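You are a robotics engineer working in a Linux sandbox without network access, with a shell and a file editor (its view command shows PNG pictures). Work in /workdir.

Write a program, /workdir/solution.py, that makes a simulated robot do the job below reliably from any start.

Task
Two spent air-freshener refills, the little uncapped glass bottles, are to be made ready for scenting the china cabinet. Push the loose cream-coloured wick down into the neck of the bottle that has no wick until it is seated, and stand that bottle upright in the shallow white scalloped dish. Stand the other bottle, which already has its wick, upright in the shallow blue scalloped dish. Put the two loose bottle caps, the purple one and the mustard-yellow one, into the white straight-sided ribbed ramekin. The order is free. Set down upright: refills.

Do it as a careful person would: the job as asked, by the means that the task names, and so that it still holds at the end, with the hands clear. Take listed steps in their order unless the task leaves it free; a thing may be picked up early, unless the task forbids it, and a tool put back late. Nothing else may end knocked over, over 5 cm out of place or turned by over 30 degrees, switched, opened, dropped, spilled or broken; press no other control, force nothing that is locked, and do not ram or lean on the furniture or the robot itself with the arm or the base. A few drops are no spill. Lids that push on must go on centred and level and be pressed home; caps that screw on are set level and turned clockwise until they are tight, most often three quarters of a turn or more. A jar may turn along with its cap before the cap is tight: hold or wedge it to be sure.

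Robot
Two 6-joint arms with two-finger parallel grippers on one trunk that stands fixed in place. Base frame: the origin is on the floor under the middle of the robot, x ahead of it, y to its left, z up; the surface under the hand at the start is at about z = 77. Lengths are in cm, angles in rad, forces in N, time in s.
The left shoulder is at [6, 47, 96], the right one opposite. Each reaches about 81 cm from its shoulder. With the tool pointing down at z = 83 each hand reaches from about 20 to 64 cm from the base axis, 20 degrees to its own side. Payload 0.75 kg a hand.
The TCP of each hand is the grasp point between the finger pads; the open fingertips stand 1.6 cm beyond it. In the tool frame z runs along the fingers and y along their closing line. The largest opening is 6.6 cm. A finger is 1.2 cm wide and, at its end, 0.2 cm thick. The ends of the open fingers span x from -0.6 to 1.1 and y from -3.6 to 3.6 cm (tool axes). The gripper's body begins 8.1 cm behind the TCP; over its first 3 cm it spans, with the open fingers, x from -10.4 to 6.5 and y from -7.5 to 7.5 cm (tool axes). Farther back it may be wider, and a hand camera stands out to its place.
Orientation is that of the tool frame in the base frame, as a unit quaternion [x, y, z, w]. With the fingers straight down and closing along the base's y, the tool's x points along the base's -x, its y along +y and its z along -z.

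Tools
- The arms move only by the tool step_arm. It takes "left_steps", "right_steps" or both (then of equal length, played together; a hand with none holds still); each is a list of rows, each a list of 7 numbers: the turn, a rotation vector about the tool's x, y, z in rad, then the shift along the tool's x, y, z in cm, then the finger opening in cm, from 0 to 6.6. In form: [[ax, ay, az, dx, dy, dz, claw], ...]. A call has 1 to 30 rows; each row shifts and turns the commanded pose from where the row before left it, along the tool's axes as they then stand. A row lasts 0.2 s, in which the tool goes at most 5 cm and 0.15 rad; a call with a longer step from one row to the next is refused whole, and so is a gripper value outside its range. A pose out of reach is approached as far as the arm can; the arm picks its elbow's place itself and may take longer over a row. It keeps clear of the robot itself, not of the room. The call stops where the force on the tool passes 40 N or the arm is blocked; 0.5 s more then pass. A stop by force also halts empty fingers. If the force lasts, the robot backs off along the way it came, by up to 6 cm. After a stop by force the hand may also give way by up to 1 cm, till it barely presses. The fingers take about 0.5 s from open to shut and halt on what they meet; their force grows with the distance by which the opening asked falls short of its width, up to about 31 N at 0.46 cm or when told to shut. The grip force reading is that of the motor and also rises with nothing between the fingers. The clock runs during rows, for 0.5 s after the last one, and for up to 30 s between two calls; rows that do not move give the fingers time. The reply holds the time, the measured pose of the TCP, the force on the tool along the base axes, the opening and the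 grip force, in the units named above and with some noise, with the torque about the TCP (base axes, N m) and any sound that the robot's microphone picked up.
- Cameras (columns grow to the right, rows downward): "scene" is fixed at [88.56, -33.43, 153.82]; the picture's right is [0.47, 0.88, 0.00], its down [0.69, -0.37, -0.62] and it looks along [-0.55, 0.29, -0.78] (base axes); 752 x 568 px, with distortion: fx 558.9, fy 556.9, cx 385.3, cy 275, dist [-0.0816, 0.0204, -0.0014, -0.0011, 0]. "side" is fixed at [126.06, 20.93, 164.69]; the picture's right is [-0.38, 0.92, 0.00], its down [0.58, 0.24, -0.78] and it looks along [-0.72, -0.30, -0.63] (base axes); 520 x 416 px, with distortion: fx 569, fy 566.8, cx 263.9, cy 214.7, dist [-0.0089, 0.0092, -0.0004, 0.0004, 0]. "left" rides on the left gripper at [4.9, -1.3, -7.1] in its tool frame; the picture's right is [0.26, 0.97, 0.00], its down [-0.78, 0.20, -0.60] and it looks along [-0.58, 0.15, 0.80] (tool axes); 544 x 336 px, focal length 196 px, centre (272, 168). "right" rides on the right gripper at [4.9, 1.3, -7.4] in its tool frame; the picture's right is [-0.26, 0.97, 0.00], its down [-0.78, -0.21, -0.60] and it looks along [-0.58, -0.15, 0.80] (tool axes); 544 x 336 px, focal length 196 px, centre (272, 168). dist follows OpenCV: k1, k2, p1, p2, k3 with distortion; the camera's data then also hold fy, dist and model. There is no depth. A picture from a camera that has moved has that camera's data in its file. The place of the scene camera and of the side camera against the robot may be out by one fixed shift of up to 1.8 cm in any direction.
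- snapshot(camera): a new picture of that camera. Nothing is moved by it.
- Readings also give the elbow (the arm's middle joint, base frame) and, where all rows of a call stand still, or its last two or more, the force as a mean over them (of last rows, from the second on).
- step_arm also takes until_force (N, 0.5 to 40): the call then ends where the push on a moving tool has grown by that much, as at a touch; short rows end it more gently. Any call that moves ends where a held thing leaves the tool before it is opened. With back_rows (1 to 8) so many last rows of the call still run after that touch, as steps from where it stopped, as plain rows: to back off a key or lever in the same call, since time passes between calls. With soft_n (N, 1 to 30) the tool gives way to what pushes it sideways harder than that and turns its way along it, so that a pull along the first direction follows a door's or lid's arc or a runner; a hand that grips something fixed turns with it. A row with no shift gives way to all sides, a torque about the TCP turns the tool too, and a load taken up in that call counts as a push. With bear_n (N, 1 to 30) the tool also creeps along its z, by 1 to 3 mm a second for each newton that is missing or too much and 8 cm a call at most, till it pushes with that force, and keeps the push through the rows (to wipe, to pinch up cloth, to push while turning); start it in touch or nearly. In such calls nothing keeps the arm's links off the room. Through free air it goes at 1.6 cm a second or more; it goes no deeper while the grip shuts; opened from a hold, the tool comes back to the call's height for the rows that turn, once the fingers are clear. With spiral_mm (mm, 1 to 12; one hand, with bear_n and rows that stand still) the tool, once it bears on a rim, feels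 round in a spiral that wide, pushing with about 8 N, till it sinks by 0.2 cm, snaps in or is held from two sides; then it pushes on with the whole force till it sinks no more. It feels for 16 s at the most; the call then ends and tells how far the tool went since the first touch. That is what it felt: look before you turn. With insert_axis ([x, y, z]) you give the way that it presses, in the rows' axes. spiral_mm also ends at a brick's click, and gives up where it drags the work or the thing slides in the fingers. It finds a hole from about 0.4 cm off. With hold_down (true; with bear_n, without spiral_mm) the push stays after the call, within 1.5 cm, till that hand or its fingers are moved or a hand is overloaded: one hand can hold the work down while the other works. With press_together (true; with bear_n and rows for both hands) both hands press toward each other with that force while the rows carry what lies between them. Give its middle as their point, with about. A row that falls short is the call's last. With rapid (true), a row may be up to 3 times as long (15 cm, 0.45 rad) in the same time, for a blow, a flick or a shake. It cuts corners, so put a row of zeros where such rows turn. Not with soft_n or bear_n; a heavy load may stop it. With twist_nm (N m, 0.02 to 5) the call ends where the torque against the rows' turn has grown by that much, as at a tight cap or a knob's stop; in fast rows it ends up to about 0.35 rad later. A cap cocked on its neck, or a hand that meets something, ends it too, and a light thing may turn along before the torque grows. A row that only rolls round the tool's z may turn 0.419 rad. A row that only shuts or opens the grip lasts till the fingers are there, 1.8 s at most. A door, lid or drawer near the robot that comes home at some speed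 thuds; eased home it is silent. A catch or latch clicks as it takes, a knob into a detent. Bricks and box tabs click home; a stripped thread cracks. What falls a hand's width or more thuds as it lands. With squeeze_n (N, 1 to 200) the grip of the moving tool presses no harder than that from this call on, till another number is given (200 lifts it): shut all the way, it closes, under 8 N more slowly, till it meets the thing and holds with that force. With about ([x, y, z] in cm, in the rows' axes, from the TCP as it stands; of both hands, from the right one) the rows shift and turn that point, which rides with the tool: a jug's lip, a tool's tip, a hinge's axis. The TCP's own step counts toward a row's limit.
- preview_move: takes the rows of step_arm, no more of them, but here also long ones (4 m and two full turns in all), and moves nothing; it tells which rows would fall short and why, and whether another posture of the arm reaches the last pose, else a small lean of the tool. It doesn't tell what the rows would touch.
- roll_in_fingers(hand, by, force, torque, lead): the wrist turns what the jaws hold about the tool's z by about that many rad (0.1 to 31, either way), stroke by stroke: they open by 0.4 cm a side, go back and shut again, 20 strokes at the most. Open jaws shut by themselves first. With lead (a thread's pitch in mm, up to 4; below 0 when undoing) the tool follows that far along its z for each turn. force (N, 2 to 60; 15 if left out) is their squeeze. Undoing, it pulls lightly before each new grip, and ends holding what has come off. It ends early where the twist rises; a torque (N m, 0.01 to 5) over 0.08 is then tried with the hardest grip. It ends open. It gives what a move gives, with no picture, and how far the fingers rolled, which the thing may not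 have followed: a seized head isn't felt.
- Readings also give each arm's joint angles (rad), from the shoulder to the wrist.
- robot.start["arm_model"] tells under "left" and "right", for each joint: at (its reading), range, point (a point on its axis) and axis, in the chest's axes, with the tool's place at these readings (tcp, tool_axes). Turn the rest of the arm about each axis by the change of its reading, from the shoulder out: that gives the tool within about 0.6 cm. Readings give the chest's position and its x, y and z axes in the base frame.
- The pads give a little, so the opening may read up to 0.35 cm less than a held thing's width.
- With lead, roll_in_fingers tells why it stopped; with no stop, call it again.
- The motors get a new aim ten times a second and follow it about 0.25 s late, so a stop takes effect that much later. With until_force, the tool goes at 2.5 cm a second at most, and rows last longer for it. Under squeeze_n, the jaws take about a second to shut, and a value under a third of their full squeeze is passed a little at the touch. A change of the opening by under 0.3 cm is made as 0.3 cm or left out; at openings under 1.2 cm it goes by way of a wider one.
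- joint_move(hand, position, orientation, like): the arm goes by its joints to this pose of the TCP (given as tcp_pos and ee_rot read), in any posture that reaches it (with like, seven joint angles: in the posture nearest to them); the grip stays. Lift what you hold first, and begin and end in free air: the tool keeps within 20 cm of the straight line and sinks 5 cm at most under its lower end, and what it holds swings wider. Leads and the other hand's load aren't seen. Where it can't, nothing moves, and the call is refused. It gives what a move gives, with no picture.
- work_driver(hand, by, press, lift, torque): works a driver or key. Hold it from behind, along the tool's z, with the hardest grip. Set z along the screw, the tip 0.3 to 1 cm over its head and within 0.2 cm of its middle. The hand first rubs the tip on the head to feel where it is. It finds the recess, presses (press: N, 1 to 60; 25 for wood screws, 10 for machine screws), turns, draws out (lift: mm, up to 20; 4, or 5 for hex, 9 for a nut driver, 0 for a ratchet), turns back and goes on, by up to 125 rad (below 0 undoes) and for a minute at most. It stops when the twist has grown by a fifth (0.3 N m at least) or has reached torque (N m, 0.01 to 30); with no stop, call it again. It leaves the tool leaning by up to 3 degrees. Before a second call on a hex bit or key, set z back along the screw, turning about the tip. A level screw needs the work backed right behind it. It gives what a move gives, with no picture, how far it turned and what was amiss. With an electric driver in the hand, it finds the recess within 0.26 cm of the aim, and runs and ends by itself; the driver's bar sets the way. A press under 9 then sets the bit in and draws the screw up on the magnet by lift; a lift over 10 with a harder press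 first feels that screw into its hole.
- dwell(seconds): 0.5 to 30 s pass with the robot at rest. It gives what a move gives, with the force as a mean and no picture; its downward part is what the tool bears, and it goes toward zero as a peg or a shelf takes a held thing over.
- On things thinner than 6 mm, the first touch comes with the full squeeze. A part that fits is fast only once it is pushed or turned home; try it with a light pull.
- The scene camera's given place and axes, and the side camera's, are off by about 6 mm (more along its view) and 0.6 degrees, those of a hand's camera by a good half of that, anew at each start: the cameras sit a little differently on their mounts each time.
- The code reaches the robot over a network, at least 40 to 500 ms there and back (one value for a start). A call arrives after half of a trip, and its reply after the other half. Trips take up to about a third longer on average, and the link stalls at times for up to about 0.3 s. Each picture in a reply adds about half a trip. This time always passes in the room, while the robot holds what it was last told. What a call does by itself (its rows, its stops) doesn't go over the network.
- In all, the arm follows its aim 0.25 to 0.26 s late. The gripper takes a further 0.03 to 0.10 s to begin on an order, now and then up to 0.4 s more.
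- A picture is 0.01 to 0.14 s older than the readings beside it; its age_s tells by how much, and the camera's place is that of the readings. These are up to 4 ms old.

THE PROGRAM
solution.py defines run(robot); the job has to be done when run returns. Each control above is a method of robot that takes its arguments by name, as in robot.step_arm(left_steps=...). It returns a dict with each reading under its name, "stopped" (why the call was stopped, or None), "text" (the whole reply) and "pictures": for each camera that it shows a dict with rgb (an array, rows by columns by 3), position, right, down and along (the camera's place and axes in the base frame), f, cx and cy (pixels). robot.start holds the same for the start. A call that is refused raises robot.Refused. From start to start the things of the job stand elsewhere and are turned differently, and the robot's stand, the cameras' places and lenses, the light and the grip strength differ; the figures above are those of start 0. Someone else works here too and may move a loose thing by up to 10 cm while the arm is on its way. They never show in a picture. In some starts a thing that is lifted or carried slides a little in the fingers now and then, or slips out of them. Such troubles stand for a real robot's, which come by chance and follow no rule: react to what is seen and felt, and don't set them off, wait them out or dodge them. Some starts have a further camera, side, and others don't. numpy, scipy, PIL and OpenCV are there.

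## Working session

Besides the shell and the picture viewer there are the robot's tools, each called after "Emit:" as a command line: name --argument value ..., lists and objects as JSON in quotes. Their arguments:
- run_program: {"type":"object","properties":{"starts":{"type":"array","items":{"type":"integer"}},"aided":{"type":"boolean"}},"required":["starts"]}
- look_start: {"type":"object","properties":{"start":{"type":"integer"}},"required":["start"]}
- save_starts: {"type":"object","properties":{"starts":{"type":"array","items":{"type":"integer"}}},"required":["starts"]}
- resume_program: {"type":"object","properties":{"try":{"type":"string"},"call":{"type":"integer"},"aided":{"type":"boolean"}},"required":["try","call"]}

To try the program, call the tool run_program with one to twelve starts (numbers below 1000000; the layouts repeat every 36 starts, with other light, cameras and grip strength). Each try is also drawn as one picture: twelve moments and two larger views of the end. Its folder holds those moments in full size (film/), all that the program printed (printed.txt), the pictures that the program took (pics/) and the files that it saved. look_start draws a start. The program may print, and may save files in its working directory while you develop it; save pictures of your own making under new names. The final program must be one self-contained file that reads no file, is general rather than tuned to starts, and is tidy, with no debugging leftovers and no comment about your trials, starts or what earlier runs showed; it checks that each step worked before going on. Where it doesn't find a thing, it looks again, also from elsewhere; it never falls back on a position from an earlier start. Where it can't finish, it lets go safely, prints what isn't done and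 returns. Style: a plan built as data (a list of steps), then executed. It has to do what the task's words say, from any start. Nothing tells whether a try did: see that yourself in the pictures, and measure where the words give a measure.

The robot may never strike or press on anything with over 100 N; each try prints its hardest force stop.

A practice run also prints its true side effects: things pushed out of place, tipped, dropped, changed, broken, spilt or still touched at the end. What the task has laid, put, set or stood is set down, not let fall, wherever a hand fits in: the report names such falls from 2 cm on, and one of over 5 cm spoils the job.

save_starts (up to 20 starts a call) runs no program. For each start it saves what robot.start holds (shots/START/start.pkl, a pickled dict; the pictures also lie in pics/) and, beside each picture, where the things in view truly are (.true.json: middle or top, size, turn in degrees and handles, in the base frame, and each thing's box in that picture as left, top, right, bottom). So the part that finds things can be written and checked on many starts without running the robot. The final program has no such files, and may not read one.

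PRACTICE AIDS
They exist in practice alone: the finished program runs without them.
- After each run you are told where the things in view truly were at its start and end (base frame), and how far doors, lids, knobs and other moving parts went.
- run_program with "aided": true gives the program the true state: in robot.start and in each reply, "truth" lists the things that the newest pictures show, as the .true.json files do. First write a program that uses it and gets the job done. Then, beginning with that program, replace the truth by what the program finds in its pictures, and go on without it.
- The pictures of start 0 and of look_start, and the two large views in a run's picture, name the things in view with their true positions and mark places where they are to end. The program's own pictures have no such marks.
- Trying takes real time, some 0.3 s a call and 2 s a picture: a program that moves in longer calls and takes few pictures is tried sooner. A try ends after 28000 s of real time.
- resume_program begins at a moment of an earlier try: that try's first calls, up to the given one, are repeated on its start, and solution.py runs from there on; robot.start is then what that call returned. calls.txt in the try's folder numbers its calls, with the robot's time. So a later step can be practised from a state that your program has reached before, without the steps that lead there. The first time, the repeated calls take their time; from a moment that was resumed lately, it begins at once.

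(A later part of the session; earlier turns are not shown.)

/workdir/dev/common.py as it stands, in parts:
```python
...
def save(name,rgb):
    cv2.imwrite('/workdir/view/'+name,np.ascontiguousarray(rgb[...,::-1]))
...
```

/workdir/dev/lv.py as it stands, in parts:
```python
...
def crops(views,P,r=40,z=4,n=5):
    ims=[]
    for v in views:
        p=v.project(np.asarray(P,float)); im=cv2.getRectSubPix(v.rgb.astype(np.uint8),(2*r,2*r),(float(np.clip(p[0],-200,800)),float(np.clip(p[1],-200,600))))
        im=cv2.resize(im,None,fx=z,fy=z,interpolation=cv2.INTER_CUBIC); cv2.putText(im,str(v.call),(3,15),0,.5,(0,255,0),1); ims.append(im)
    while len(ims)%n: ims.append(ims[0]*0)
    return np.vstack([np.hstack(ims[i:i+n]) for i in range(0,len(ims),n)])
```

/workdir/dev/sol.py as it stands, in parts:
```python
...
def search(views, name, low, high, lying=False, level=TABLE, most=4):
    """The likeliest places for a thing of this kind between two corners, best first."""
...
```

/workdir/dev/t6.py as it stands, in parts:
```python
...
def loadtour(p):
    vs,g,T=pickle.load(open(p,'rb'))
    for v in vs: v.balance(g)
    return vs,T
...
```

```bash
cd /workdir/dev; cat p4_job.py
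```

```text
# ---------------------------------------------------------------- the job

@dataclass(frozen=True)
class Grip:
    """How a thing is taken: how far from its foot, with what opening beforehand and what squeeze."""
    height: float
    opening: float
    squeeze: float


@dataclass
class Hold:
    """A thing in the hand, in tool axes, and the posture in which it was taken."""
    name: str
    thing: Thing
    tilt: float
    taken_at: np.ndarray

    def placed(self, tcp, axes):
        return replace(self.thing, foot=tcp + axes @ self.thing.foot, axis=axes @ self.thing.axis)

    @property
    def load(self):
        kind, axis = KINDS[self.thing.kind], self.thing.axis
        ring = kind.radius * heading(np.arange(12) * np.pi / 6) @ np.array([Y, np.cross(axis, Y), axis])
        return np.vstack([self.thing.at(height) + ring for height in np.linspace(0, 0.7 * kind.height, 3)])


GRIPS = {"bottle": Grip(3.1, OPEN, 25), "purple cap": Grip(3.4, 5.0, 14), "yellow cap": Grip(3.4, 5.0, 14),
         "wick": Grip(WICK_GRASP, 3.0, 200)}
NAMES = ("white dish", "blue dish", "ramekin", "purple cap", "yellow cap", "wicked bottle", "bare bottle", "wick")
TILTS = (0.15, 0.35, 0.55, 0.7, 0.85, 1.0)
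CLEAR_LEVEL = TABLE + 12.5
PRESS_POINT = np.array([1.0, 0.0, 0.4])
FOUND = 0.46

# Places for the right hand to look from, mirrored for the left: the TCP, and the hand's swing, tilt and roll.
VANTAGES = [(40, -32, 103, -0.6, -0.55, 0), (34, -18, 98, -0.6, -0.55, 0), (28, -4, 98, -0.6, -0.3, 0),
            (34, -4, 98, 1.2, -0.55, 0), (40, -4, 100, 1.2, 0.1, 0), (46, -4, 98, 0.6, 0.3, 0),
            (58, -18, 98, 0, 0.3, 0), (46, -18, 98, -0.6, -0.3, 0), (58, -20, 98, -0.6, 0.3, 0),
            (36, -24, 96, -0.2, 1.2, 0.5), (36, -36, 95, 0.1, 1.25, 0), (44, -38, 97, 0.6, 0.3, 0),
            (52, -32, 98, 1.2, -0.3, 0), (46, -32, 98, 1.2, -0.55, 0)]
PARKED = (30, -47, 105, 0, 0.1, 0)


def kind_of(name):
    return "bottle" if name.endswith("bottle") else name


def posture(arm, x, y, z, swing, tilt, roll):
    tcp = np.array([x, y * arm.sign, z], float)
    facing = heading(bearing(tcp - arm.shoulder) + swing * arm.sign)
    return arm.solve(tcp, hand_axes(-Z, facing, tilt) @ turn(Z, roll * arm.sign))


def grasp_point(thing, tilt):
    """Where the thing's axis crosses the tool's z: nearer the fingertips for a thin thing that lies."""
    if thing.upright:
        return 0 * Z
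    fingertip = 1.6 * np.sin(tilt) + 0.6 * np.cos(tilt) + (0 if thing.kind == "wick" else 0.4)
    return Z * max(0.0, (fingertip - KINDS[thing.kind].radius) / np.sin(tilt))


def foreseen_hold(name, thing, tilt):
    axis = -np.array([np.sin(tilt), 0, np.cos(tilt)])
    return Hold(name, replace(thing, foot=grasp_point(thing, tilt) - axis * GRIPS[thing.kind].height, axis=axis), tilt, None)


class Job:
    """What is known of the table, and the skills that the steps are made of."""

    def __init__(self, robot):
        self.arms = [Arm(robot, "right"), Arm(robot, "left")]
        self.active, self.views = None, []
        self.things, self.seated = {}, False

    # ---- getting about

    def others(self, *names):
        return [thing for name, thing in self.things.items() if name not in names]

    def known(self, name):
        if name not in self.things:
            raise Trouble(f"the {name} is not to be seen")
        return self.things[name]

    def use(self, arm):
        """Give the table to one arm; the other one waits at its own side."""
        if arm is not self.active:
            for other in self.arms:
                if other is not arm:
                    self.park(other)
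            self.active = arm

    def park(self, arm):
        self.travel(arm, posture(arm, *PARKED), CLEAR_LEVEL + 7)

    def travel(self, arm, q, level=CLEAR_LEVEL):
        held = arm.held
        arm.follow(route(arm, q, self.others(held and held.name), held.load if held else NO_LOAD, level))
        self.check_hold(arm)

    def check_hold(self, arm):
        if arm.held and not 0.55 < arm.opening / (2 * KINDS[arm.held.thing.kind].radius) < 1.25:
            raise Trouble(f"the {arm.held.name} is not in the hand")

    # ---- looking

    def tour(self, arm):
        self.use(arm)
        arm.grip(OPEN)
        views = []
        for vantage in VANTAGES:
            self.travel(arm, posture(arm, *vantage), CLEAR_LEVEL + 5)
            views.append(arm.snap())
        if not arm.calibrated:
            arm.calibrate(views)
        return views

    def survey(self):
        """Look the whole table over, with the left hand as well if the right one misses something."""
        self.views = self.tour(self.arms[0])
        last, self.things = self.things, {}
        self.identify(self.views, last)
        if self.missing():
            self.identify(self.tour(self.arms[1]), last)

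    def missing(self):
        wick_in = "bare bottle" in self.things and self.things["bare bottle"].proud
        return [name for name in NAMES if name not in self.things and not (name == "wick" and wick_in)]

    def identify(self, views, last):
        for name in NAMES:
            if name in self.missing():
                thing = self.find(views, name, WORK_LOW, WORK_HIGH, last)
                if thing:
                    self.things[name] = thing

    def candidates(self, views, name, low, high):
        kind = kind_of(name)
        found = search(views, kind, low, high, lying=kind == "wick")
        if kind == "bottle":
            for dish in (self.things[other] for other in ("white dish", "blue dish") if other in self.things):
                if np.all(dish.foot[:2] > low) and np.all(dish.foot[:2] < high):
                    found += search(views, kind, dish.foot[:2] - 4, dish.foot[:2] + 4, level=dish.at(0.7)[2], most=1)
            found = [replace(bottle, proud=WICK_PROUD * (wick_shadow(views, bottle) > 0.3)) for bottle in found]
        if kind.endswith("cap") and max([cap.score for cap in found], default=0) < 0.8:
            found += search(views, kind, low, high, lying=True)
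        least = {"wick": 0.8, "yellow cap": 0.7, "purple cap": 0.55}.get(kind, FOUND)
        return sorted((thing for thing in found if thing.score > least), key=lambda thing: -thing.score)

    def find(self, views, name, low, high, last):
        """The named thing between two corners, or None."""
        if name.endswith("cap") and "ramekin" in self.things:
            cap = cap_in_ramekin(views, name, self.things["ramekin"])
            if cap:
                return cap
        found = self.candidates(views, name, low, high)
        if not name.endswith("bottle"):
            return found[0] if found else None
        other = "bare bottle" if name == "wicked bottle" else "wicked bottle"
        if name == "wicked bottle" or not self.seated:
            found = [bottle for bottle in found if bool(bottle.proud) == (name == "wicked bottle")] or found * (name != "wicked bottle")
        if other in self.things:
            found = [bottle for bottle in found if span(bottle.foot - self.things[other].foot) > 3.5]
        if name in last and found:
            found = [min((bottle for bottle in found if bottle.score > found[0].score - 0.3),
                         key=lambda bottle: span(bottle.foot - last[name].foot))]
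        return found[0] if found else None

    def update(self, name, thing):
        """Note a thing's new place; what stands in it has gone along."""
        for other in [other for other in self.things if self.inside(other, name)]:
            self.things[other] = replace(self.things[other], foot=self.things[other].foot + thing.foot - self.things[name].foot)
        self.things[name] = thing

    def inside(self, name, vessel):
        if name == vessel or name not in self.things or vessel not in self.things or not KINDS[kind_of(vessel)].floor:
            return False
        return span(self.things[name].middle - self.things[vessel].foot) < 3.4

    def lookout(self, arm, point, q, level, aside=0.0):
        """A posture at this height, facing as in q, from which the camera sees a point beyond the fingertips."""
        axes = arm.pose(q)[1]
        facing, full_tilt = unit(flat(np.cross(axes[:, 1], Z))), np.arccos(-axes[2, 2])
        height = level - point[2]
        for tilt in (full_tilt, full_tilt * 0.6, 0.0, 0.6, 0.9):
            if arm.held and tilt != full_tilt and arm.held.name != "wick":
                continue
            back = height * np.tan(tilt) - 2.0 / np.cos(tilt)
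            tcp = point + Z * height - facing * back + np.cross(Z, facing) * aside
            found = arm.solve(tcp, hand_axes(-Z, facing, tilt) if abs(axes[2, 1]) < 0.5 else axes, q)
            if found is not None:
                return found
        return arm.keep_wrist(q, point + Z * height + np.cross(Z, facing) * aside - facing * height * np.tan(full_tilt))

    def glance(self, arm):
        view = arm.snap()
        if arm.held:
            view.hide(arm.tcp + arm.held.load @ arm.axes.T, margin=4)
        return view

    def look_for(self, arm, name, q, level=CLEAR_LEVEL, aside=0.0):
        """Go and see where a thing is now; if it has gone, look from higher up and from either side."""
        expected = self.known(name)
        for rise, shift in ((0, aside), (10, 7), (10, -7)):
            self.travel(arm, self.lookout(arm, expected.middle, q, level + rise, shift), level)
            view = self.glance(arm)
            for reach in (3, 14):
                thing = self.find([view], name, expected.middle[:2] - reach, expected.middle[:2] + reach, self.things)
                if thing and (reach > 3 or thing.score > 0.7):
                    self.update(name, thing)
                    return view
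        raise Trouble(f"the {name} is no longer where it was")

    # ---- taking and leaving

    def grasp_stance(self, arm, name, tilt):
        thing = self.things[name]
        grip, things = GRIPS[thing.kind], self.others(name)
        if thing.upright:
            return best_stance(arm, thing.at(grip.height), 0 * Z, tilt, grip.opening, things)
        axes = hand_axes(-thing.axis, -Z, tilt)
        return rate(arm, thing.at(grip.height) - axes @ grasp_point(thing, tilt), axes, grip.opening, things, NO_LOAD, 6.0)

    def release_stance(self, arm, hold, place):
        """The best posture for standing the held thing in a vessel, or at a spot on the table."""
        spots = [place]
        if isinstance(place, str):
            vessel = self.known(place)
            spots = [vessel.at(KINDS[place].floor)]
            if place == "ramekin":
                spots = spots[0] + 1.65 * heading(bearing(vessel.foot - arm.shoulder) + np.arange(8) * np.pi / 4)
        kind = KINDS[hold.thing.kind]
        load = hold.load[12:]
        return min(best_stance(arm, spot, hold.thing.foot, hold.tilt, 2 * kind.radius + 0.8, self.others(hold.name), load)
                   for spot in spots)

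    def best_way(self, name, place):
        """The cost, arm and tilt of the best way to take a thing to a place with one hand."""
        thing, ways = self.known(name), [(np.inf, None, None)]
        for arm in self.arms:
            for tilt in TILTS if thing.upright else (WICK_TILT,):
                cost = 0.5 * tilt ** 2 + 0.5 * (not arm.calibrated) + self.grasp_stance(arm, name, tilt).cost
                if cost < min(way[0] for way in ways):
                    ways.append((cost + self.release_stance(arm, foreseen_hold(name, thing, tilt), place).cost, arm, tilt))
        return min(ways, key=lambda way: way[0])

    def pick(self, arm, name, tilt):
        """Take a thing up, following it if it has been moved."""
        self.use(arm)
        if not arm.calibrated:
            self.tour(arm)
        grip = GRIPS[kind_of(name)]
        arm.grip(grip.opening)
        for _ in range(4):
            expected, stance = self.known(name), self.grasp_stance(arm, name, tilt)
            if stance.cost > 15:
                raise Trouble(f"the {arm.side} hand cannot get at the {name}")
            first = self.look_for(arm, name, stance.q, aside=4.0 * (name == "wick"))
            thing, stance = self.things[name], self.grasp_stance(arm, name, tilt)
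            if span(thing.middle - expected.middle) > 3.5 or stance.cost > 15:
                continue
            tcp, axes = arm.pose(stance.q)
            hover = max(thing.top[2] + 2.4, tcp[2] + 3.0)
            self.travel(arm, self.lookout(arm, thing.middle, stance.q, hover) if thing.upright
                        else arm.shifted(stance.q, Z * 3), hover)
            second = arm.snap()
            thing = refine([first, second], thing, 0.4)
            if refine([second], thing).score > FOUND:
                break
        else:
            raise Trouble(f"the {name} does not stay in view")
        self.things[name] = thing
        self.take(arm, name, tilt, hover)

    def take(self, arm, name, tilt, hover):
        thing, grip, stance = self.things[name], GRIPS[kind_of(name)], self.grasp_stance(arm, name, tilt)
        if stance.cost > 15:
            raise Trouble(f"the {arm.side} hand cannot get at the {name}")
        target = arm.pose(stance.q)[0]
        arm.go(arm.keep_wrist(stance.q, flat(target) + Z * hover))
        if arm.lower(target + Z * (name == "wick"), 0.9):
            raise Trouble(f"the hand met something above the {name}")
        if name == "wick" and not arm.lower(target - Z, 0.25):
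            raise Trouble("the fingertips did not meet the table beside the wick")
        arm.grip(0.0, squeeze_n=grip.squeeze)
        arm.rest()
        if name == "wick":
            thing = refine([arm.snap()], replace(thing, foot=thing.foot + arm.axes[:, 1] * dot(arm.tcp - thing.foot, arm.axes[:, 1])))
        foot, axis = arm.axes.T @ (thing.foot - arm.tcp), arm.axes.T @ thing.axis
        if name != "wick":
            foot, axis = foot * [1, 0, 1], unit(axis * [1, 0, 1])
        arm.held = Hold(name, replace(thing, foot=foot, axis=axis), tilt, arm.joints)
        self.check_hold(arm)
        arm.shift(Z * 2.0, step=0.5)
        self.check_hold(arm)

    def set_down(self, arm, q):
        """Lower the held thing into the posture q until it stands, let go of it and rise."""
        hold, target = arm.held, arm.pose(q)[0]
        foot = hold.placed(*arm.pose(q)).foot
        stands = arm.lower(foot + Z * 1.4, 0.6, hold.thing.foot) or arm.lower(foot - Z * 1.2, 0.3, hold.thing.foot)
        self.check_hold(arm)
        if not stands or arm.tcp[2] > target[2] + 1.5:
            raise Trouble(f"the {hold.name} did not come to stand where it should")
        self.let_go(arm)

    def let_go(self, arm):
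        hold, arm.held = arm.held, None
        thing = hold.placed(arm.tcp, arm.axes)
        self.things[hold.name] = replace(thing, axis=Z if thing.upright else unit(flat(thing.axis)))
        cramped = self.inside(hold.name, "ramekin")
        for opening in (arm.opening + 0.6, arm.opening + 1.4 if cramped else GRIPS[thing.kind].opening):
            arm.grip(opening)
        arm.shift(Z * 2.5, step=0.5)
        arm.go(arm.keep_wrist(arm.goal, flat(arm.tcp) + Z * max(CLEAR_LEVEL, arm.tcp[2])), step=1.5)

    def deliver(self, arm, place):
        """Carry the held thing low over the table to its place and stand it there."""
        hold = arm.held
        level = TABLE + (6.4 if place_is(place, "ramekin") else 4.4) - dot(hold.thing.foot, hold.thing.axis)[0]
        for _ in range(4):
            stance = self.release_stance(arm, hold, place)
            if stance.cost > 15:
                break
            if isinstance(place, str):
                expected = self.things[place]
                aside = 6.0 * np.sign(dot(arm.tcp - expected.foot, arm.pose(stance.q)[1][:, 1])[0])
                self.look_for(arm, place, stance.q, level, aside)
                stance = self.release_stance(arm, hold, place)
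                if span(self.things[place].foot - expected.foot) > 3.5 or stance.cost > 15:
                    continue
            self.travel(arm, arm.keep_wrist(stance.q, flat(arm.pose(stance.q)[0]) + Z * level), level)
            if isinstance(place, str) and self.has_gone(arm, place):
                continue
            return self.set_down(arm, stance.q)
        raise Trouble(f"the {arm.side} hand cannot get the {hold.name} to its place")

    def has_gone(self, arm, name):
        thing, view = self.things[name], self.glance(arm)
        shown = view.sample(sketch(view, KINDS[name], thing.foot[None], Z[None])[0])[1].mean()
        return shown > 0.3 and support([view], name, thing.foot[None], Z[None], slack=0.6, firm=1.5)[0] < 0.2

    def relay_spot(self):
        """A bare spot on the table, with room around it, that both hands reach."""
        nearest = min(thing.middle[0] for thing in self.things.values())
        spots = grid((max(nearest, 24), -16), (52, 10), 1.0)
        around = np.vstack([0 * Z, 3 * heading(np.arange(6) * np.pi / 3)])
        spots = spots[colour_share(self.views, "wood", spots[:, None] + around) > 0.6]
        if not len(spots):
            raise Trouble("there is no free spot on the table")
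        room = np.array([min(thing.distance(spot[None] + Z) for thing in self.things.values()) for spot in spots])
        reach = np.max([span(spots - arm.shoulder) for arm in self.arms], axis=0)
        return spots[np.argmax(np.minimum(room, 6.5) - 0.25 * reach)]

    def put(self, name, vessel):
        """Stand a thing in a vessel, by way of the table where no one hand reaches both."""
        for _ in range(3):
            place = vessel
            cost, arm, tilt = self.best_way(name, vessel)
            if cost > 5:
                spot = self.relay_spot()
                if span(spot - self.things[name].foot) > 8 and self.best_way(name, spot)[0] + 3 < cost:
                    place = spot
                    cost, arm, tilt = self.best_way(name, spot)
            if cost > 20:
                break
            self.pick(arm, name, tilt)
            self.deliver(arm, place)
            arm.grip(OPEN)
            self.look_for(arm, name, arm.goal)
            if self.is_in(name, vessel):
                return
        raise Trouble(f"the {name} did not get into the {vessel}")

    def is_in(self, name, vessel):
        if not self.inside(name, vessel):
            return False
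        thing = self.things[name]
        return vessel == "ramekin" or (thing.upright and span(thing.foot - self.things[vessel].foot) < 1.6)

    # ---- the wick

    def neck_stance(self, arm, hold, name):
        """The posture in which the held wick is as deep in the bottle as the fingers allow."""
        bottle = self.known(name)
        depth = -dot(hold.thing.foot - 1.55 * Z, hold.thing.axis)[0] - 1.1
        return best_stance(arm, bottle.top - Z * depth, hold.thing.foot, hold.tilt, 2.5,
                           self.others(name, hold.name), rise=depth + 2)

    def fit_wick(self, name, bottle):
        """Take the wick by its dark end, find the neck with its tip, and push it home."""
        if not self.known(bottle).proud:
            hold = foreseen_hold(name, self.known(name), WICK_TILT)
            arm = min(self.arms, key=lambda arm: self.grasp_stance(arm, name, WICK_TILT).cost
                      + self.neck_stance(arm, hold, bottle).cost + (not arm.calibrated))
            self.pick(arm, name, WICK_TILT)
            self.thread(arm, bottle)
        self.press_home(self.active, bottle)

    def aim(self, arm, name):
        """Look at the neck from both sides with the wick upright, and give the posture for going in."""
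        for _ in range(4):
            expected, stance = self.things[name], self.neck_stance(arm, arm.held, name)
            if stance.cost > 15:
                break
            level = expected.top[2] + 4.0 + WICK_GRASP
            self.look_for(arm, name, stance.q, level)
            bottle, stance = self.things[name], self.neck_stance(arm, arm.held, name)
            if span(bottle.foot - expected.foot) > 1.5 or stance.cost > 15:
                continue
            axes, views = arm.pose(stance.q)[1], []
            for aside in (-3.5, 3.5):
                tip = bottle.top + Z * 1.8 - unit(flat(axes[:, 2])) * 2.5 + axes[:, 1] * aside
                tcp = tip - axes @ arm.held.thing.foot
                self.travel(arm, arm.keep_wrist(stance.q, tcp), tcp[2])
                views.append(self.glance(arm))
            bottle = refine(views, bottle, 0.6)
            if bottle.score > FOUND:
                self.things[name] = bottle
                return stance.q
        raise Trouble(f"the wick cannot be brought over the {name}")

    def thread(self, arm, name):
        """Dab the tip at the likeliest place of the hole until it goes in, then lower the wick and let go."""
        q, hold = self.aim(arm, name), arm.held
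        axes = arm.pose(q)[1]
        facing = unit(flat(axes[:, 2]))
        offsets = flat(grid((-0.7, -0.7), (0.7, 0.7), 0.02))
        belief = 1 / (1 + (offsets @ facing / 0.15) ** 2 + (offsets @ axes[:, 1] / 0.06) ** 2) ** 2
        offset = 0 * Z
        for _ in range(16):
            tcp = self.things[name].top + offset + Z * 1.3 - axes @ hold.thing.foot
            arm.go(arm.shifted(q, tcp - arm.pose(q)[0]), step=0.8)
            arm.shift(-Z * 0.3)
            view = arm.snap()
            self.check_hold(arm)
            wick = slid_wick(view, hold.placed(arm.tcp, arm.axes))
            if wick.score > 0.25:
                hold.thing.foot = arm.axes.T @ (wick.foot - arm.tcp)
            view.hide(arm.tcp + hold.load @ arm.axes.T)
            bottle = self.things[name] = refine([view], self.things[name])
            if bottle.score < FOUND:
                raise Trouble(f"the {name} is no longer under the wick")
            if not arm.lower(bottle.top + offset - Z * 0.8, 0.2, hold.thing.foot):
                break
            missed = hold.placed(arm.tcp, arm.axes).foot - bottle.top
            belief *= 1 - 0.9 * np.exp(-(span(offsets - missed) / 0.085) ** 4)
            offset = offsets[cv2.blur(belief.reshape(70, 70), (5, 5)).argmax()]
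            arm.shift(Z * 0.9, step=0.5)
        else:
            raise Trouble("the wick does not find the neck")
        depth = -dot(hold.thing.foot - 1.55 * Z, hold.thing.axis)[0] - 1.1
        arm.lower(bottle.top + offset - Z * depth, 0.4, hold.thing.foot)
        arm.held = None
        del self.things[hold.name]
        self.things[name] = replace(bottle, proud=WICK_PROUD)
        arm.grip(2.5)
        arm.shift(Z * 4.0, step=0.8)

    def press_home(self, arm, name):
        """Press on the wick with the shut fingers until it stands no prouder than a seated one."""
        bottle = self.things[name]
        seat = bottle.top + Z * WICK_PROUD
        stance = best_stance(arm, seat, PRESS_POINT, WICK_TILT, 0.0, self.others(name), rise=4.0)
        arm.grip(0.0)
        arm.go(arm.shifted(stance.q, Z * 2.5), step=1.0)
        touched = arm.lower(seat - Z * 0.9, 0.25, PRESS_POINT)
        self.proud = (arm.tcp + arm.axes @ PRESS_POINT - bottle.top)[2]
        arm.shift(Z * 3.0, step=0.8)
        arm.grip(OPEN)
        self.seated = True
        self.look_for(arm, name, arm.goal, CLEAR_LEVEL + 1)
        self.seated = bool(touched and self.proud < WICK_PROUD + 0.5 and self.things[name].proud)
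        if not self.seated:
            raise Trouble("the wick is not seated")

    def is_seated(self, name, bottle):
        return self.seated and bottle in self.things and bool(self.things[bottle].proud)

    # ---- when something goes wrong

    def make_safe(self):
        """Put back whatever is still held, and lift the open hand clear."""
        arm = self.active
        if arm is None:
            return
        try:
            self.check_hold(arm)
            if arm.held:
                self.travel(arm, arm.shifted(arm.held.taken_at, Z * 3), arm.tcp[2] + 2)
                self.set_down(arm, arm.held.taken_at)
        except Trouble as trouble:
            print(f"While putting back: {trouble}.")
        arm.held = None
        arm.grip(max(arm.opening, min(arm.opening + 1.5, OPEN)))
        arm.go(arm.keep_wrist(arm.goal, flat(arm.tcp) + Z * max(CLEAR_LEVEL + 2, arm.tcp[2])), step=1.0)
        arm.hop(arm.command)


def place_is(place, name):
    return isinstance(place, str) and place == name


# ---------------------------------------------------------------- the plan

@dataclass(frozen=True)
class Step:
    """One step: a skill, the check that it has worked, the thing and where it goes."""
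    skill: Callable
    check: Callable
    thing: str
    goal: str

    def done(self, job):
        return self.check(job, self.thing, self.goal)


PLAN = [
    Step(Job.put, Job.is_in, "purple cap", "ramekin"),
    Step(Job.put, Job.is_in, "yellow cap", "ramekin"),
    Step(Job.put, Job.is_in, "wicked bottle", "blue dish"),
    Step(Job.fit_wick, Job.is_seated, "wick", "bare bottle"),
    Step(Job.put, Job.is_in, "bare bottle", "white dish"),
]
TRIES = 5


def run(robot):
    job = Job(robot)
    tries = {step: 0 for step in PLAN}
    for _ in range(TRIES * len(PLAN)):
        try:
            job.survey()
            pending = [step for step in PLAN if not step.done(job) and tries[step] < TRIES]
            if not pending:
                break
            for step in pending:
                tries[step] += 1
                step.skill(job, step.thing, step.goal)
        except (Trouble, robot.Refused) as trouble:
            print(f"Trouble: {trouble}.")
            job.make_safe()
    job.use(None)
    for step in PLAN:
        print(f"{'Done' if step.done(job) else 'NOT DONE'}: the {step.thing} in the {step.goal}.")
```

```bash
cd /workdir/dev; cat rec.py replay.py mk010.py t6.py lv.py common.py build.sh; ls /workdir; ls /workdir/tries 2>/dev/null | head -50
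```

```text
# ---- development only: record every call
import pickle as _pickle, traceback as _tb, time as _time
np.set_printoptions(suppress=True, precision=2, linewidth=200)
_TN={'white dish':'white scent dish','blue dish':'blue scent dish','ramekin':'ramekin','purple cap':'lavender refill cap','yellow cap':'vanilla refill cap','bare bottle':'vanilla refill bottle','wicked bottle':'lavender refill bottle','wick':'vanilla wick'}
class _Rec:
    def __init__(s, robot):
        s._r = robot; s.start = robot.start; s.Refused = robot.Refused; s.log = []; s.truth = {}; s.notes = []
        s._t(robot.start); s.t0 = _time.time()
    def _t(s, r):
        for t in r.get('truth') or []:
            o = s.truth.get(t['name']); s.truth[t['name']] = t
            if o and t['name'] in _TN.values() and (np.linalg.norm(np.subtract(o['centre'], t['centre'])) > 0.25 or abs(o.get('tilt',0)-t.get('tilt',0))>3):
                s.note('      truth', t['name'], t['centre'], t.get('tilt'))
    def note(s, *a): s.notes.append(' '.join(map(str, (len(s.log),) + a)))
    def __getattr__(s, n):
        def f(**kw):
            try: r = getattr(s._r, n)(**kw)
            except s._r.Refused as e:
                s.log.append((n, kw, str(e))); s.note('REFUSED', n, e); raise
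            s.log.append((n, kw, r)); s._t(r)
            odd = [l for l in r['text'].split('\n') if n != 'snapshot' and not l.startswith(('left_', 'right_', 'chest', 'time', 'right joints', 'left joints', 'stops so far'))]
            if odd: s.note('  !!', n, [o[:150] for o in odd])
            return r
        return f
_R = [None]
def _fmt(v):
    if isinstance(v, Arm): return v.side
    if isinstance(v, Thing): return '%s%s%s sc %.2f%s' % (v.kind, v.foot, '' if v.upright else v.axis, v.score, ' proud' if v.proud else '')
    if isinstance(v, (View, list, dict, Hold)): return ''
    if isinstance(v, tuple): return ' '.join(map(_fmt, v))
    if isinstance(v, float): return '%.2f' % v
    return str(v)
def _trace(owner, name, after=None, args=True):
    f = getattr(owner, name) if not isinstance(owner, dict) else owner[name]
    def g(*a, **k):
        try: r = f(*a, **k)
        except Trouble as e:
            _R[0].note(name, 'TROUBLE', e); raise
        _R[0].note(name, _fmt(tuple(a[1:])) if args else '', '->', _fmt(r), after(a, r) if after else '')
        return r
    if isinstance(owner, dict): owner[name] = g
    else: setattr(owner, name, g)
def _tw():
    w, b = (_R[0].truth.get(n) for n in ('vanilla wick', 'vanilla refill bottle'))
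    return ('true wick %s t%s bottle %s t%s' % (w['centre'], w['tilt'], b['centre'], b['tilt'])) if w and b else ''
_trace(Job, 'survey', lambda a, r: '\n' + '\n'.join('      %s: %s' % (n, _fmt(t)) for n, t in a[0].things.items()))
_trace(Job, 'best_way')
_trace(Job, 'look_for', lambda a, r: a[2] + ': ' + _fmt(a[0].things[a[2]]), False)
_trace(Job, 'take', lambda a, r: 'op %.2f foot %s q %s' % (a[1].opening, a[1].held.thing.foot, a[1].joints))
_trace(Job, 'set_down', lambda a, r: '', False)
_trace(Job, 'aim', lambda a, r: _fmt(a[0].things[a[2]]))
_trace(Job, 'press_home', lambda a, r: 'proud %.2f' % a[0].proud)
_trace(Arm, 'calibrate', lambda a, r: '%s %s' % (np.degrees(a[0].offsets), a[0].mount[:3]))
_trace(Arm, 'lower', lambda a, r: 'left %s Fz %.1f %s' % (a[0].tcp + a[0].axes @ (a[3] if len(a) > 3 else 0 * Z) - a[1], a[0].force[2], _tw() if a[0].held and a[0].held.name == 'wick' else ''), False)
_trace(globals(), 'slid_wick', lambda a, r: 'moved %s' % (r.foot - a[1].foot), False)
_run = run
def run(robot):
    r = _R[0] = _Rec(robot)
    try: _run(r)
    except Exception: print(_tb.format_exc()[-900:])
    finally:
        r.note('wall', round(_time.time() - r.t0), 'from', round(r.t0) % 10000)
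        open('notes.txt', 'w').write('\n'.join(r.notes) + '\n')
        if type(robot).__name__ != 'Replay': _pickle.dump((r.start, r.log), open('log.pkl', 'wb'))
import pickle,glob,sys,numpy as np
sys.path.insert(0,'/workdir')
from common import save,tile
np.set_printoptions(suppress=True,precision=2,linewidth=200)
def getlog(run): return pickle.load(open(glob.glob(f'/workdir/runs/{run}/log.pkl')[0],'rb'))
class End(BaseException): pass
class Replay:
    replay=True
    class Refused(Exception): pass
    def __init__(s,run):
        s.start,s.log=getlog(run);s.i=0;s.truth={t['name']:t for t in s.start.get('truth',[])}
    def __getattr__(s,n):
        def f(**kw):
            if s.i>=len(s.log) or s.log[s.i][0]!=n: raise End(f'call {s.i}: {n}')
            r=s.log[s.i][2];s.i+=1
            if isinstance(r,str): raise s.Refused(r)
            for t in r.get('truth') or []: s.truth[t['name']]=t
            return r
        return f
def allviews(run,S,ncal={'right':10,'left':7}):
    """calibrated hand views of a run: list of (call index, side, view)"""
    R=Replay(run);A={h:S.Arm(R,h) for h in('left','right')};V=[]
    for i,(n,kw,r) in enumerate(R.log):
        if isinstance(r,str): continue
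        if n=='snapshot':
            if kw['camera'] in A:
                R.i=i;a=A[kw['camera']];V.append((i,kw['camera'],a.snap()));V[-1][2].reading=a.reading
                vs=[v for _,h,v in V if h==a.side]
                if len(vs)==ncal[a.side]: a.calibrate(vs)
        else:
            for a in A.values(): a.reading=r
    for n,kw,r in R.log[::-1]:
        if not isinstance(r,str):
            for t in r.get('truth') or []: R.truth[t['name']]=t
    for t in R.start.get('truth',[]): R.truth[t['name']]=t
    return A,V,R
def u8(v): return np.clip(v.rgb,0,255).astype(np.uint8)
from replay import *
import sol as S, pickle
for run in sys.argv[1:]:
    A,V,R=allviews(run,S,{'right':14,'left':14})
    for side in ('right','left'):
        vs=[v for _,h,v in V if h==side][:14]
        if len(vs)<14: continue
        for v in vs: v.rgb=v.rgb.astype(np.uint8); v.smooth=None; v.reading=None
        pickle.dump((vs,A[side].gains,R.truth),open(f'/tmp/w/t_{run}_{side[0]}.pkl','wb'))
from lv import *
import sol as S, glob, time
TN={'white dish':['white scent dish'],'blue dish':['blue scent dish'],'ramekin':['ramekin'],'purple cap':['lavender refill cap'],'yellow cap':['vanilla refill cap'],'bottle':['vanilla refill bottle','lavender refill bottle'],'wick':['vanilla wick']}
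def loadtour(p):
    vs,g,T=pickle.load(open(p,'rb'))
    for v in vs: v.balance(g)
    return vs,T
if __name__=='__main__':
  for p in sys.argv[1:]:
    vs,T=loadtour(p); t0=time.time(); out=[]
    for kind,names in TN.items():
        f=S.search(vs,kind,S.WORK_LOW,S.WORK_HIGH,lying=kind=='wick')
        s=''
        for n in names:
            c=np.array(T[n]['centre']); m=[t for t in f if S.span(t.middle-c)<3.5]
            f=[t for t in f if S.span(t.middle-c)>=3.5]
            s+=' | %.2f d%s'%(m[0].score,m[0].middle-c)+(' sh%.2f'%S.wick_shadow(vs,m[0]) if kind=='bottle' else '') if m else ' | MISSED'
        out.append('  %-10s%s   false: %s'%(kind,s,'; '.join('%.2f@%s'%(t.score,t.foot.round(1)) for t in f[:2] if t.score>0.3)))
    print(p[7:],'%.0fs'%(time.time()-t0)); print('\n'.join(out))
import pickle,numpy as np,cv2,sys,importlib
from common import save,tile
np.set_printoptions(suppress=True,precision=2,linewidth=220)
def loadviews(run,S,gains=None):
    class U(pickle.Unpickler):
        def find_class(s,m,n):
            if m.startswith('sol'): return getattr(S,n)
            return super().find_class(m,n)
    V=U(open(f'/tmp/w/{run}_views.pkl','rb')).load()
    return V
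def ready(V,S,calls):
    out=[]
    for c in calls:
        v=V[c]
        if v.smooth is None:
            first=[w for w in V.values() if w.side==v.side][:10 if v.side=='right' else 7]
            v.balance(S.white_gains(first))
        out.append(v)
    return out
def surveyviews(V,S,end,side='right'):
    cs=[c for c in V if c<=end and V[c].side==side][-(10 if side=='right' else 7):]
    return ready(V,S,cs)
def crops(views,P,r=40,z=4,n=5):
    ims=[]
    for v in views:
        p=v.project(np.asarray(P,float)); im=cv2.getRectSubPix(v.rgb.astype(np.uint8),(2*r,2*r),(float(np.clip(p[0],-200,800)),float(np.clip(p[1],-200,600))))
        im=cv2.resize(im,None,fx=z,fy=z,interpolation=cv2.INTER_CUBIC); cv2.putText(im,str(v.call),(3,15),0,.5,(0,255,0),1); ims.append(im)
    while len(ims)%n: ims.append(ims[0]*0)
    return np.vstack([np.hstack(ims[i:i+n]) for i in range(0,len(ims),n)])
import pickle, json, os, numpy as np, cv2
def load(s):
    d=pickle.load(open(f'/workdir/shots/{s}/start.pkl','rb'))
    T={}
    for c in d['pictures']:
        p=f'/workdir/shots/{s}/pics/000_{c}.true.json'
        if os.path.exists(p):
            for t in json.load(open(p))['things']:
                T.setdefault(t['name'],t)
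    return d,T
def truth(s,c):
    return {t['name']:t for t in json.load(open(f'/workdir/shots/{s}/pics/000_{c}.true.json'))['things']}
def save(name,rgb):
    cv2.imwrite('/workdir/view/'+name,np.ascontiguousarray(rgb[...,::-1]))
from scipy.spatial.transform import Rotation as Rot
from scipy.optimize import least_squares
def camR(c): 
    R=np.array([c['right'],c['down'],c['along']],float)
    u,_,vt=np.linalg.svd(R); return u@vt
def proj(c,P,R=None,p=None):
    R=camR(c) if R is None else R; p=np.array(c['position']) if p is None else p
    q=(np.asarray(P,float)-p)@R.T
    x,y=q[...,0]/q[...,2],q[...,1]/q[...,2]
    if 'dist' in c:
        k1,k2,p1,p2,k3=c['dist']; r2=x*x+y*y; k=1+k1*r2+k2*r2**2+k3*r2**3
        x,y=x*k+2*p1*x*y+p2*(r2+2*x*x), y*k+p1*(r2+2*y*y)+2*p2*x*y
    return np.stack([c['f']*x+c['cx'],c.get('fy',c['f'])*y+c['cy']],-1)
def ring(c,r,z,n=48):
    a=np.linspace(0,2*np.pi,n,endpoint=False)
    return np.stack([c[0]+r*np.cos(a),c[1]+r*np.sin(a),z+0*a],-1)
PROF={'cap':[(1.25,0),(1.25,4)],'dish':[(3.8,0),(5.35,2.0)],'ramekin':[(4.2,0),(4.45,4.5)],'bottle':[(2.05,0),(2.05,3.8),(1.0,6.1)],'tub':[(4.7,0),(4.7,3.6)]}
def shape(t):
    for k,pr in PROF.items():
        if t['name'].endswith(k) and t.get('tilt',0)==0:
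            return np.vstack([ring(t['centre'],r,t['foot_top_z'][0]+z) for r,z in pr])
def fitcam(c,things,prior=(1.0,0.1),verbose=False):
    H,W=c['rgb'].shape[:2]
    R0=camR(c);p0=np.array(c['position'])
    it=[(shape(t),np.array(t['box']),t['name']) for t in things if 'box' in t and shape(t) is not None]
    it=[i for i in it if ((i[0]-p0)@R0[2]).min()>3 and i[1][0]>-100 and i[1][2]<W+100 and i[1][1]>-100 and i[1][3]<H+100]
    def res(x):
        R=R0@Rot.from_rotvec(x[3:]).as_matrix().T
        out=[]
        for S,b,_ in it:
            u=proj(c,S,R,p0+x[:3]); out.append(np.r_[u.min(0),u.max(0)]-b)
        return np.concatenate(out+[x[:3]/prior[0]*.5,x[3:]/prior[1]*.5])
    s=least_squares(res,np.zeros(6),loss='soft_l1',f_scale=0.7)
    if verbose:
        for i,(S,b,n) in enumerate(it): print('   ',n,np.round(s.fun[4*i:4*i+4],1))
    return s.x,np.median(np.abs(s.fun[:-6])),len(it)
def log(run):
    import glob
    return pickle.load(open(glob.glob(f'/workdir/runs/{run}*/log.pkl')[0],'rb'))
def tile(ims,cols,name,k=1.0):
    ims=[cv2.resize(i,None,fx=k,fy=k,interpolation=cv2.INTER_CUBIC if k>1 else cv2.INTER_AREA) if k!=1 else i for i in ims]
    H=max(i.shape[0] for i in ims);W=max(i.shape[1] for i in ims)
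    rows=-(-len(ims)//cols);out=np.zeros((rows*H,cols*W,3),np.uint8)
    for n,i in enumerate(ims): out[n//cols*H:n//cols*H+i.shape[0],n%cols*W:n%cols*W+i.shape[1]]=i
    save(name,out)
#!/bin/bash
cd /workdir/dev; cat "$@" > ../solution.py; python -m py_compile ../solution.py && wc -l ../solution.py
__pycache__
dev
pics
runs
shots
solution.py
start0
view
```

```bash
cd /workdir/dev; sed -i 's/R.i=i;a=A\[kw/R.i=i-1;a=A[kw/' replay.py; cat p1_vision.py p2_arm.py p3_plan.py p4_job.py > sol.py; ls ../runs; time python mk010.py 010_start2 010_start5 010_start9 010_start14 010_start20 010_start33; ls /tmp/w
```

```text
003_start0
004_start0
004_start1
005_start1
006_start1
006_start2
006_start3
006_start7
007_start1
007_start2
007_start20
007_start25
007_start3
007_start4
007_start5
007_start6
008_start1
008_start20
008_start25
008_start5
009_start1
009_start5
010_start14
010_start2
010_start20
010_start33
010_start5
010_start9
009_start1_moves.pkl
009_start1_views.pkl
009_start5_moves.pkl
009_start5_views.pkl
a.txt
an1_1.txt
an1_5.txt
b.txt
cands.pkl
lag1.npy
lag20.npy
lag25.npy
lag5.npy
notes.txt
sv_008_start1.pkl
sv_008_start20.pkl
sv_008_start25.pkl
sv_008_start5.pkl
sv_l1.pkl
sv_l2.pkl
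sv_l20.pkl
sv_l25.pkl
sv_l3.pkl
sv_l4.pkl
sv_l5.pkl
sv_l6.pkl
sv_r1.pkl
sv_r2.pkl
sv_r20.pkl
sv_r25.pkl
sv_r3.pkl
sv_r4.pkl
sv_r5.pkl
sv_r6.pkl
t_010_start14_l.pkl
t_010_start14_r.pkl
t_010_start20_l.pkl
t_010_start20_r.pkl
t_010_start2_l.pkl
t_010_start2_r.pkl
t_010_start33_l.pkl
t_010_start33_r.pkl
t_010_start5_l.pkl
t_010_start5_r.pkl
t_010_start9_l.pkl
t_010_start9_r.pkl
real	0m41.276s
user	0m51.682s
sys	0m2.205s
```

View /workdir/start0/pics/000_scene.png

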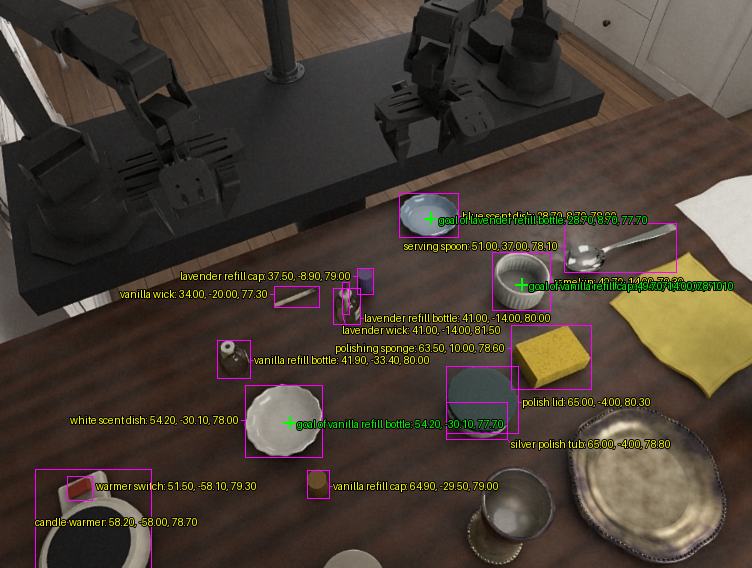

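```bash
cd /workdir/dev; (python t6.py /tmp/w/t_010_start{2,5,9}_r.pkl > /tmp/w/a.txt 2>&1 &  python t6.py /tmp/w/t_010_start{14,20,33}_r.pkl > /tmp/w/b.txt 2>&1; wait); cat /tmp/w/a.txt /tmp/w/b.txt
```

```text
t_010_start2_r.pkl 16s
  white dish | 0.85 d[ 0.78 -1.13  0.62]   false: 0.53@[84.8  5.9 77.8]; 0.35@[54.8 27.1 77.3]
  blue dish  | 0.97 d[ 1.19 -0.76  0.54]   false: 
  ramekin    | 0.72 d[ 1.18 -1.1   0.8 ]   false: 0.43@[87.6  9.1 76.9]; 0.33@[ 58.3 -13.5  76. ]
  purple cap | 0.87 d[ 0.88 -0.73  0.42]   false: 
  yellow cap | 0.83 d[ 0.53 -1.14  0.63]   false: 0.48@[71.3  5.  77.1]; 0.42@[67.9 12.6 77. ]
  bottle     | 0.98 d[ 0.36 -0.83  0.15] sh0.01 | 0.84 d[ 0.78 -0.84  0.39] sh0.75   false: 0.32@[55.  23.3 76.8]
  wick       | 1.00 d[ 0.73 -0.79  0.38]   false: 0.54@[ 64.7 -52.4  77.8]
t_010_start5_r.pkl 25s
  white dish | 0.78 d[-0.07  1.25  0.24]   false: 0.55@[ 60.8 -55.2  75.8]; 0.50@[81.3  7.4 77.1]
  blue dish  | 0.95 d[-0.17  0.12  0.56]   false: 0.55@[65.4 -2.1 78.5]
  ramekin    | 0.70 d[-0.05  0.86  0.41]   false: 0.54@[ 62.1 -54.8  77. ]; 0.40@[ 62.8 -16.8  78. ]
  purple cap | 0.88 d[0.31 0.54 0.16]   false: 
  yellow cap | 0.90 d[0.52 1.04 0.16]   false: 0.43@[60.9 14.9 76.9]; 0.39@[65.1  7.6 76.6]
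  bottle     | 0.96 d[0.57 0.65 0.17] sh0.00 | 0.86 d[0.09 0.84 0.11] sh0.67   false: 0.33@[ 22.3 -40.9  76.5]
  wick       | 0.90 d[0.19 0.55 0.37]   false: 0.59@[ 20.6 -40.8  77.2]; 0.47@[ 60.5 -50.2  77.6]
t_010_start9_r.pkl 17s
  white dish | 0.65 d[ 0.61 -1.81  0.29]   false: 0.48@[85.   6.2 77.5]; 0.45@[55.9 27.5 77.1]
  blue dish  | 0.92 d[ 1.93 -1.38  0.32]   false: 0.41@[72.1 -5.2 78.4]
  ramekin    | 0.69 d[ 1.58 -1.45  0.52]   false: 0.30@[ 72.  -21.5  77.6]
  purple cap | 0.82 d[ 1.61 -0.81  0.44]   false: 
  yellow cap | 0.93 d[ 0.63 -1.51  0.12]   false: 0.44@[68.1 11.6 77.3]; 0.39@[72.1  4.5 76.7]
  bottle     | 0.97 d[ 0.83 -1.23  0.15] sh0.04 | 0.81 d[ 1.21 -1.21  0.25] sh0.69   false: 
  wick       | 0.99 d[ 1.1  -1.13  0.37]   false: 0.79@[ 40.1 -19.5  77.6]; 0.49@[ 25.6 -41.1  77.2]
t_010_start14_r.pkl 18s
  white dish | 0.82 d[-1.09  0.53  0.53]   false: 0.56@[86.6 15.9 77. ]; 0.50@[85.2  6.6 77.6]
  blue dish  | 0.90 d[-0.91  0.19  0.48]   false: 0.32@[85.2  7.8 77.5]; 0.31@[71.8  0.7 76.9]
  ramekin    | 0.77 d[-0.98  0.42  0.86]   false: 0.37@[ 61.  -17.7  78.1]; 0.30@[ 20.2 -45.6  77.2]
  purple cap | 0.90 d[-0.83  0.24  0.27]   false: 
  yellow cap | 0.86 d[-0.8   0.42  0.63]   false: 0.51@[69.2  6.9 77.3]; 0.49@[68.   6.9 77.5]
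  bottle     | 0.88 d[-0.95  0.34  0.46] sh0.01 | 0.84 d[-1.03  0.36  0.43] sh0.74   false: 
  wick       | 0.98 d[-0.92  0.18  0.49]   false: 0.56@[ 17.2 -41.3  77.1]; 0.49@[ 24.  -41.3  77.2]
t_010_start20_r.pkl 25s
  white dish | 0.91 d[-0.26  0.98 -0.21]   false: 0.51@[ 59.8 -55.4  75.5]; 0.50@[51.5  6.9 77.6]
  blue dish  | 0.93 d[-0.51  0.37  0.17]   false: 0.57@[64.9 -2.2 78.1]
  ramekin    | 0.84 d[-0.58  0.81  0.15]   false: 0.45@[ 61.4 -54.9  76.9]; 0.39@[ 77.8 -42.2  77.6]
  purple cap | 0.90 d[-0.1   0.58  0.05]   false: 
  yellow cap | 0.89 d[ 0.05  0.74 -0.16]   false: 0.35@[64.8  7.3 76.4]; 0.32@[60.7 14.8 76.4]
  bottle     | 0.95 d[ 0.06  0.91 -0.15] sh0.02 | 0.80 d[-0.25  0.73 -0.07] sh0.70   false: 0.33@[ 22.1 -40.9  76.4]; 0.33@[ 79.8 -10.   76.8]
  wick       | 0.50 d[-0.25  3.19 -0.07]   false: 0.54@[69.8 26.6 77.4]; 0.54@[ 18.3 -43.   77.6]
t_010_start33_r.pkl 20s
  white dish | 0.80 d[ 0.29 -0.24  0.45]   false: 0.48@[85.5 12.6 77.3]; 0.47@[54.5 14.1 77.7]
  blue dish  | 0.96 d[ 0.6  -0.41  0.36]   false: 
  ramekin    | 0.68 d[ 0.56 -0.24  0.59]   false: 0.37@[86.3  9.9 77.1]; 0.37@[ 60.  -19.2  78.3]
  purple cap | 0.90 d[ 0.51 -0.22  0.3 ]   false: 
  yellow cap | 0.89 d[ 0.37 -0.28  0.47]   false: 0.52@[67.1 13.3 77. ]; 0.49@[70.7  5.9 76.9]
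  bottle     | 0.87 d[ 0.32 -0.28  0.39] sh0.01 | 0.85 d[ 0.39 -0.24  0.31] sh0.71   false: 0.33@[51.4 21.5 76.9]
  wick       | 0.99 d[ 0.42 -0.33  0.4 ]   false: 0.55@[ 18.3 -41.1  77.1]
```

```bash
cd /workdir/dev; cat > v6.py <<'E'
from t6 import *
vs,T=loadtour('/tmp/w/t_010_start20_r.pkl')
for i,v in enumerate(vs): v.call=i
print(T['vanilla wick'])
c=np.array(T['vanilla wick']['centre'])+[-0.1,0.7,0]
save('w20.png',crops(vs,c,r=50,z=3,n=5))
f=S.search(vs,'wick',c[:2]-8,c[:2]+8,lying=True)
print(f)
E
python v6.py
```

```text
{'name': 'vanilla wick', 'centre': [34.0, -20.0, 77.3], 'size': [0.7, 0.7, 8.0], 'yaw': -180.0, 'tilt': 90, 'foot_top_z': [76.9, 77.8]}
[Thing(kind='wick', foot=array([ 33.9 , -20.81,  77.23]), axis=array([-0.04,  1.  ,  0.  ]), score=0.5026062973476557, proud=0.0), Thing(kind='wick', foot=array([ 33.89, -20.38,  77.17]), axis=array([-0.04, -1.  ,  0.  ]), score=0.3018400826617805, proud=0.0)]
```

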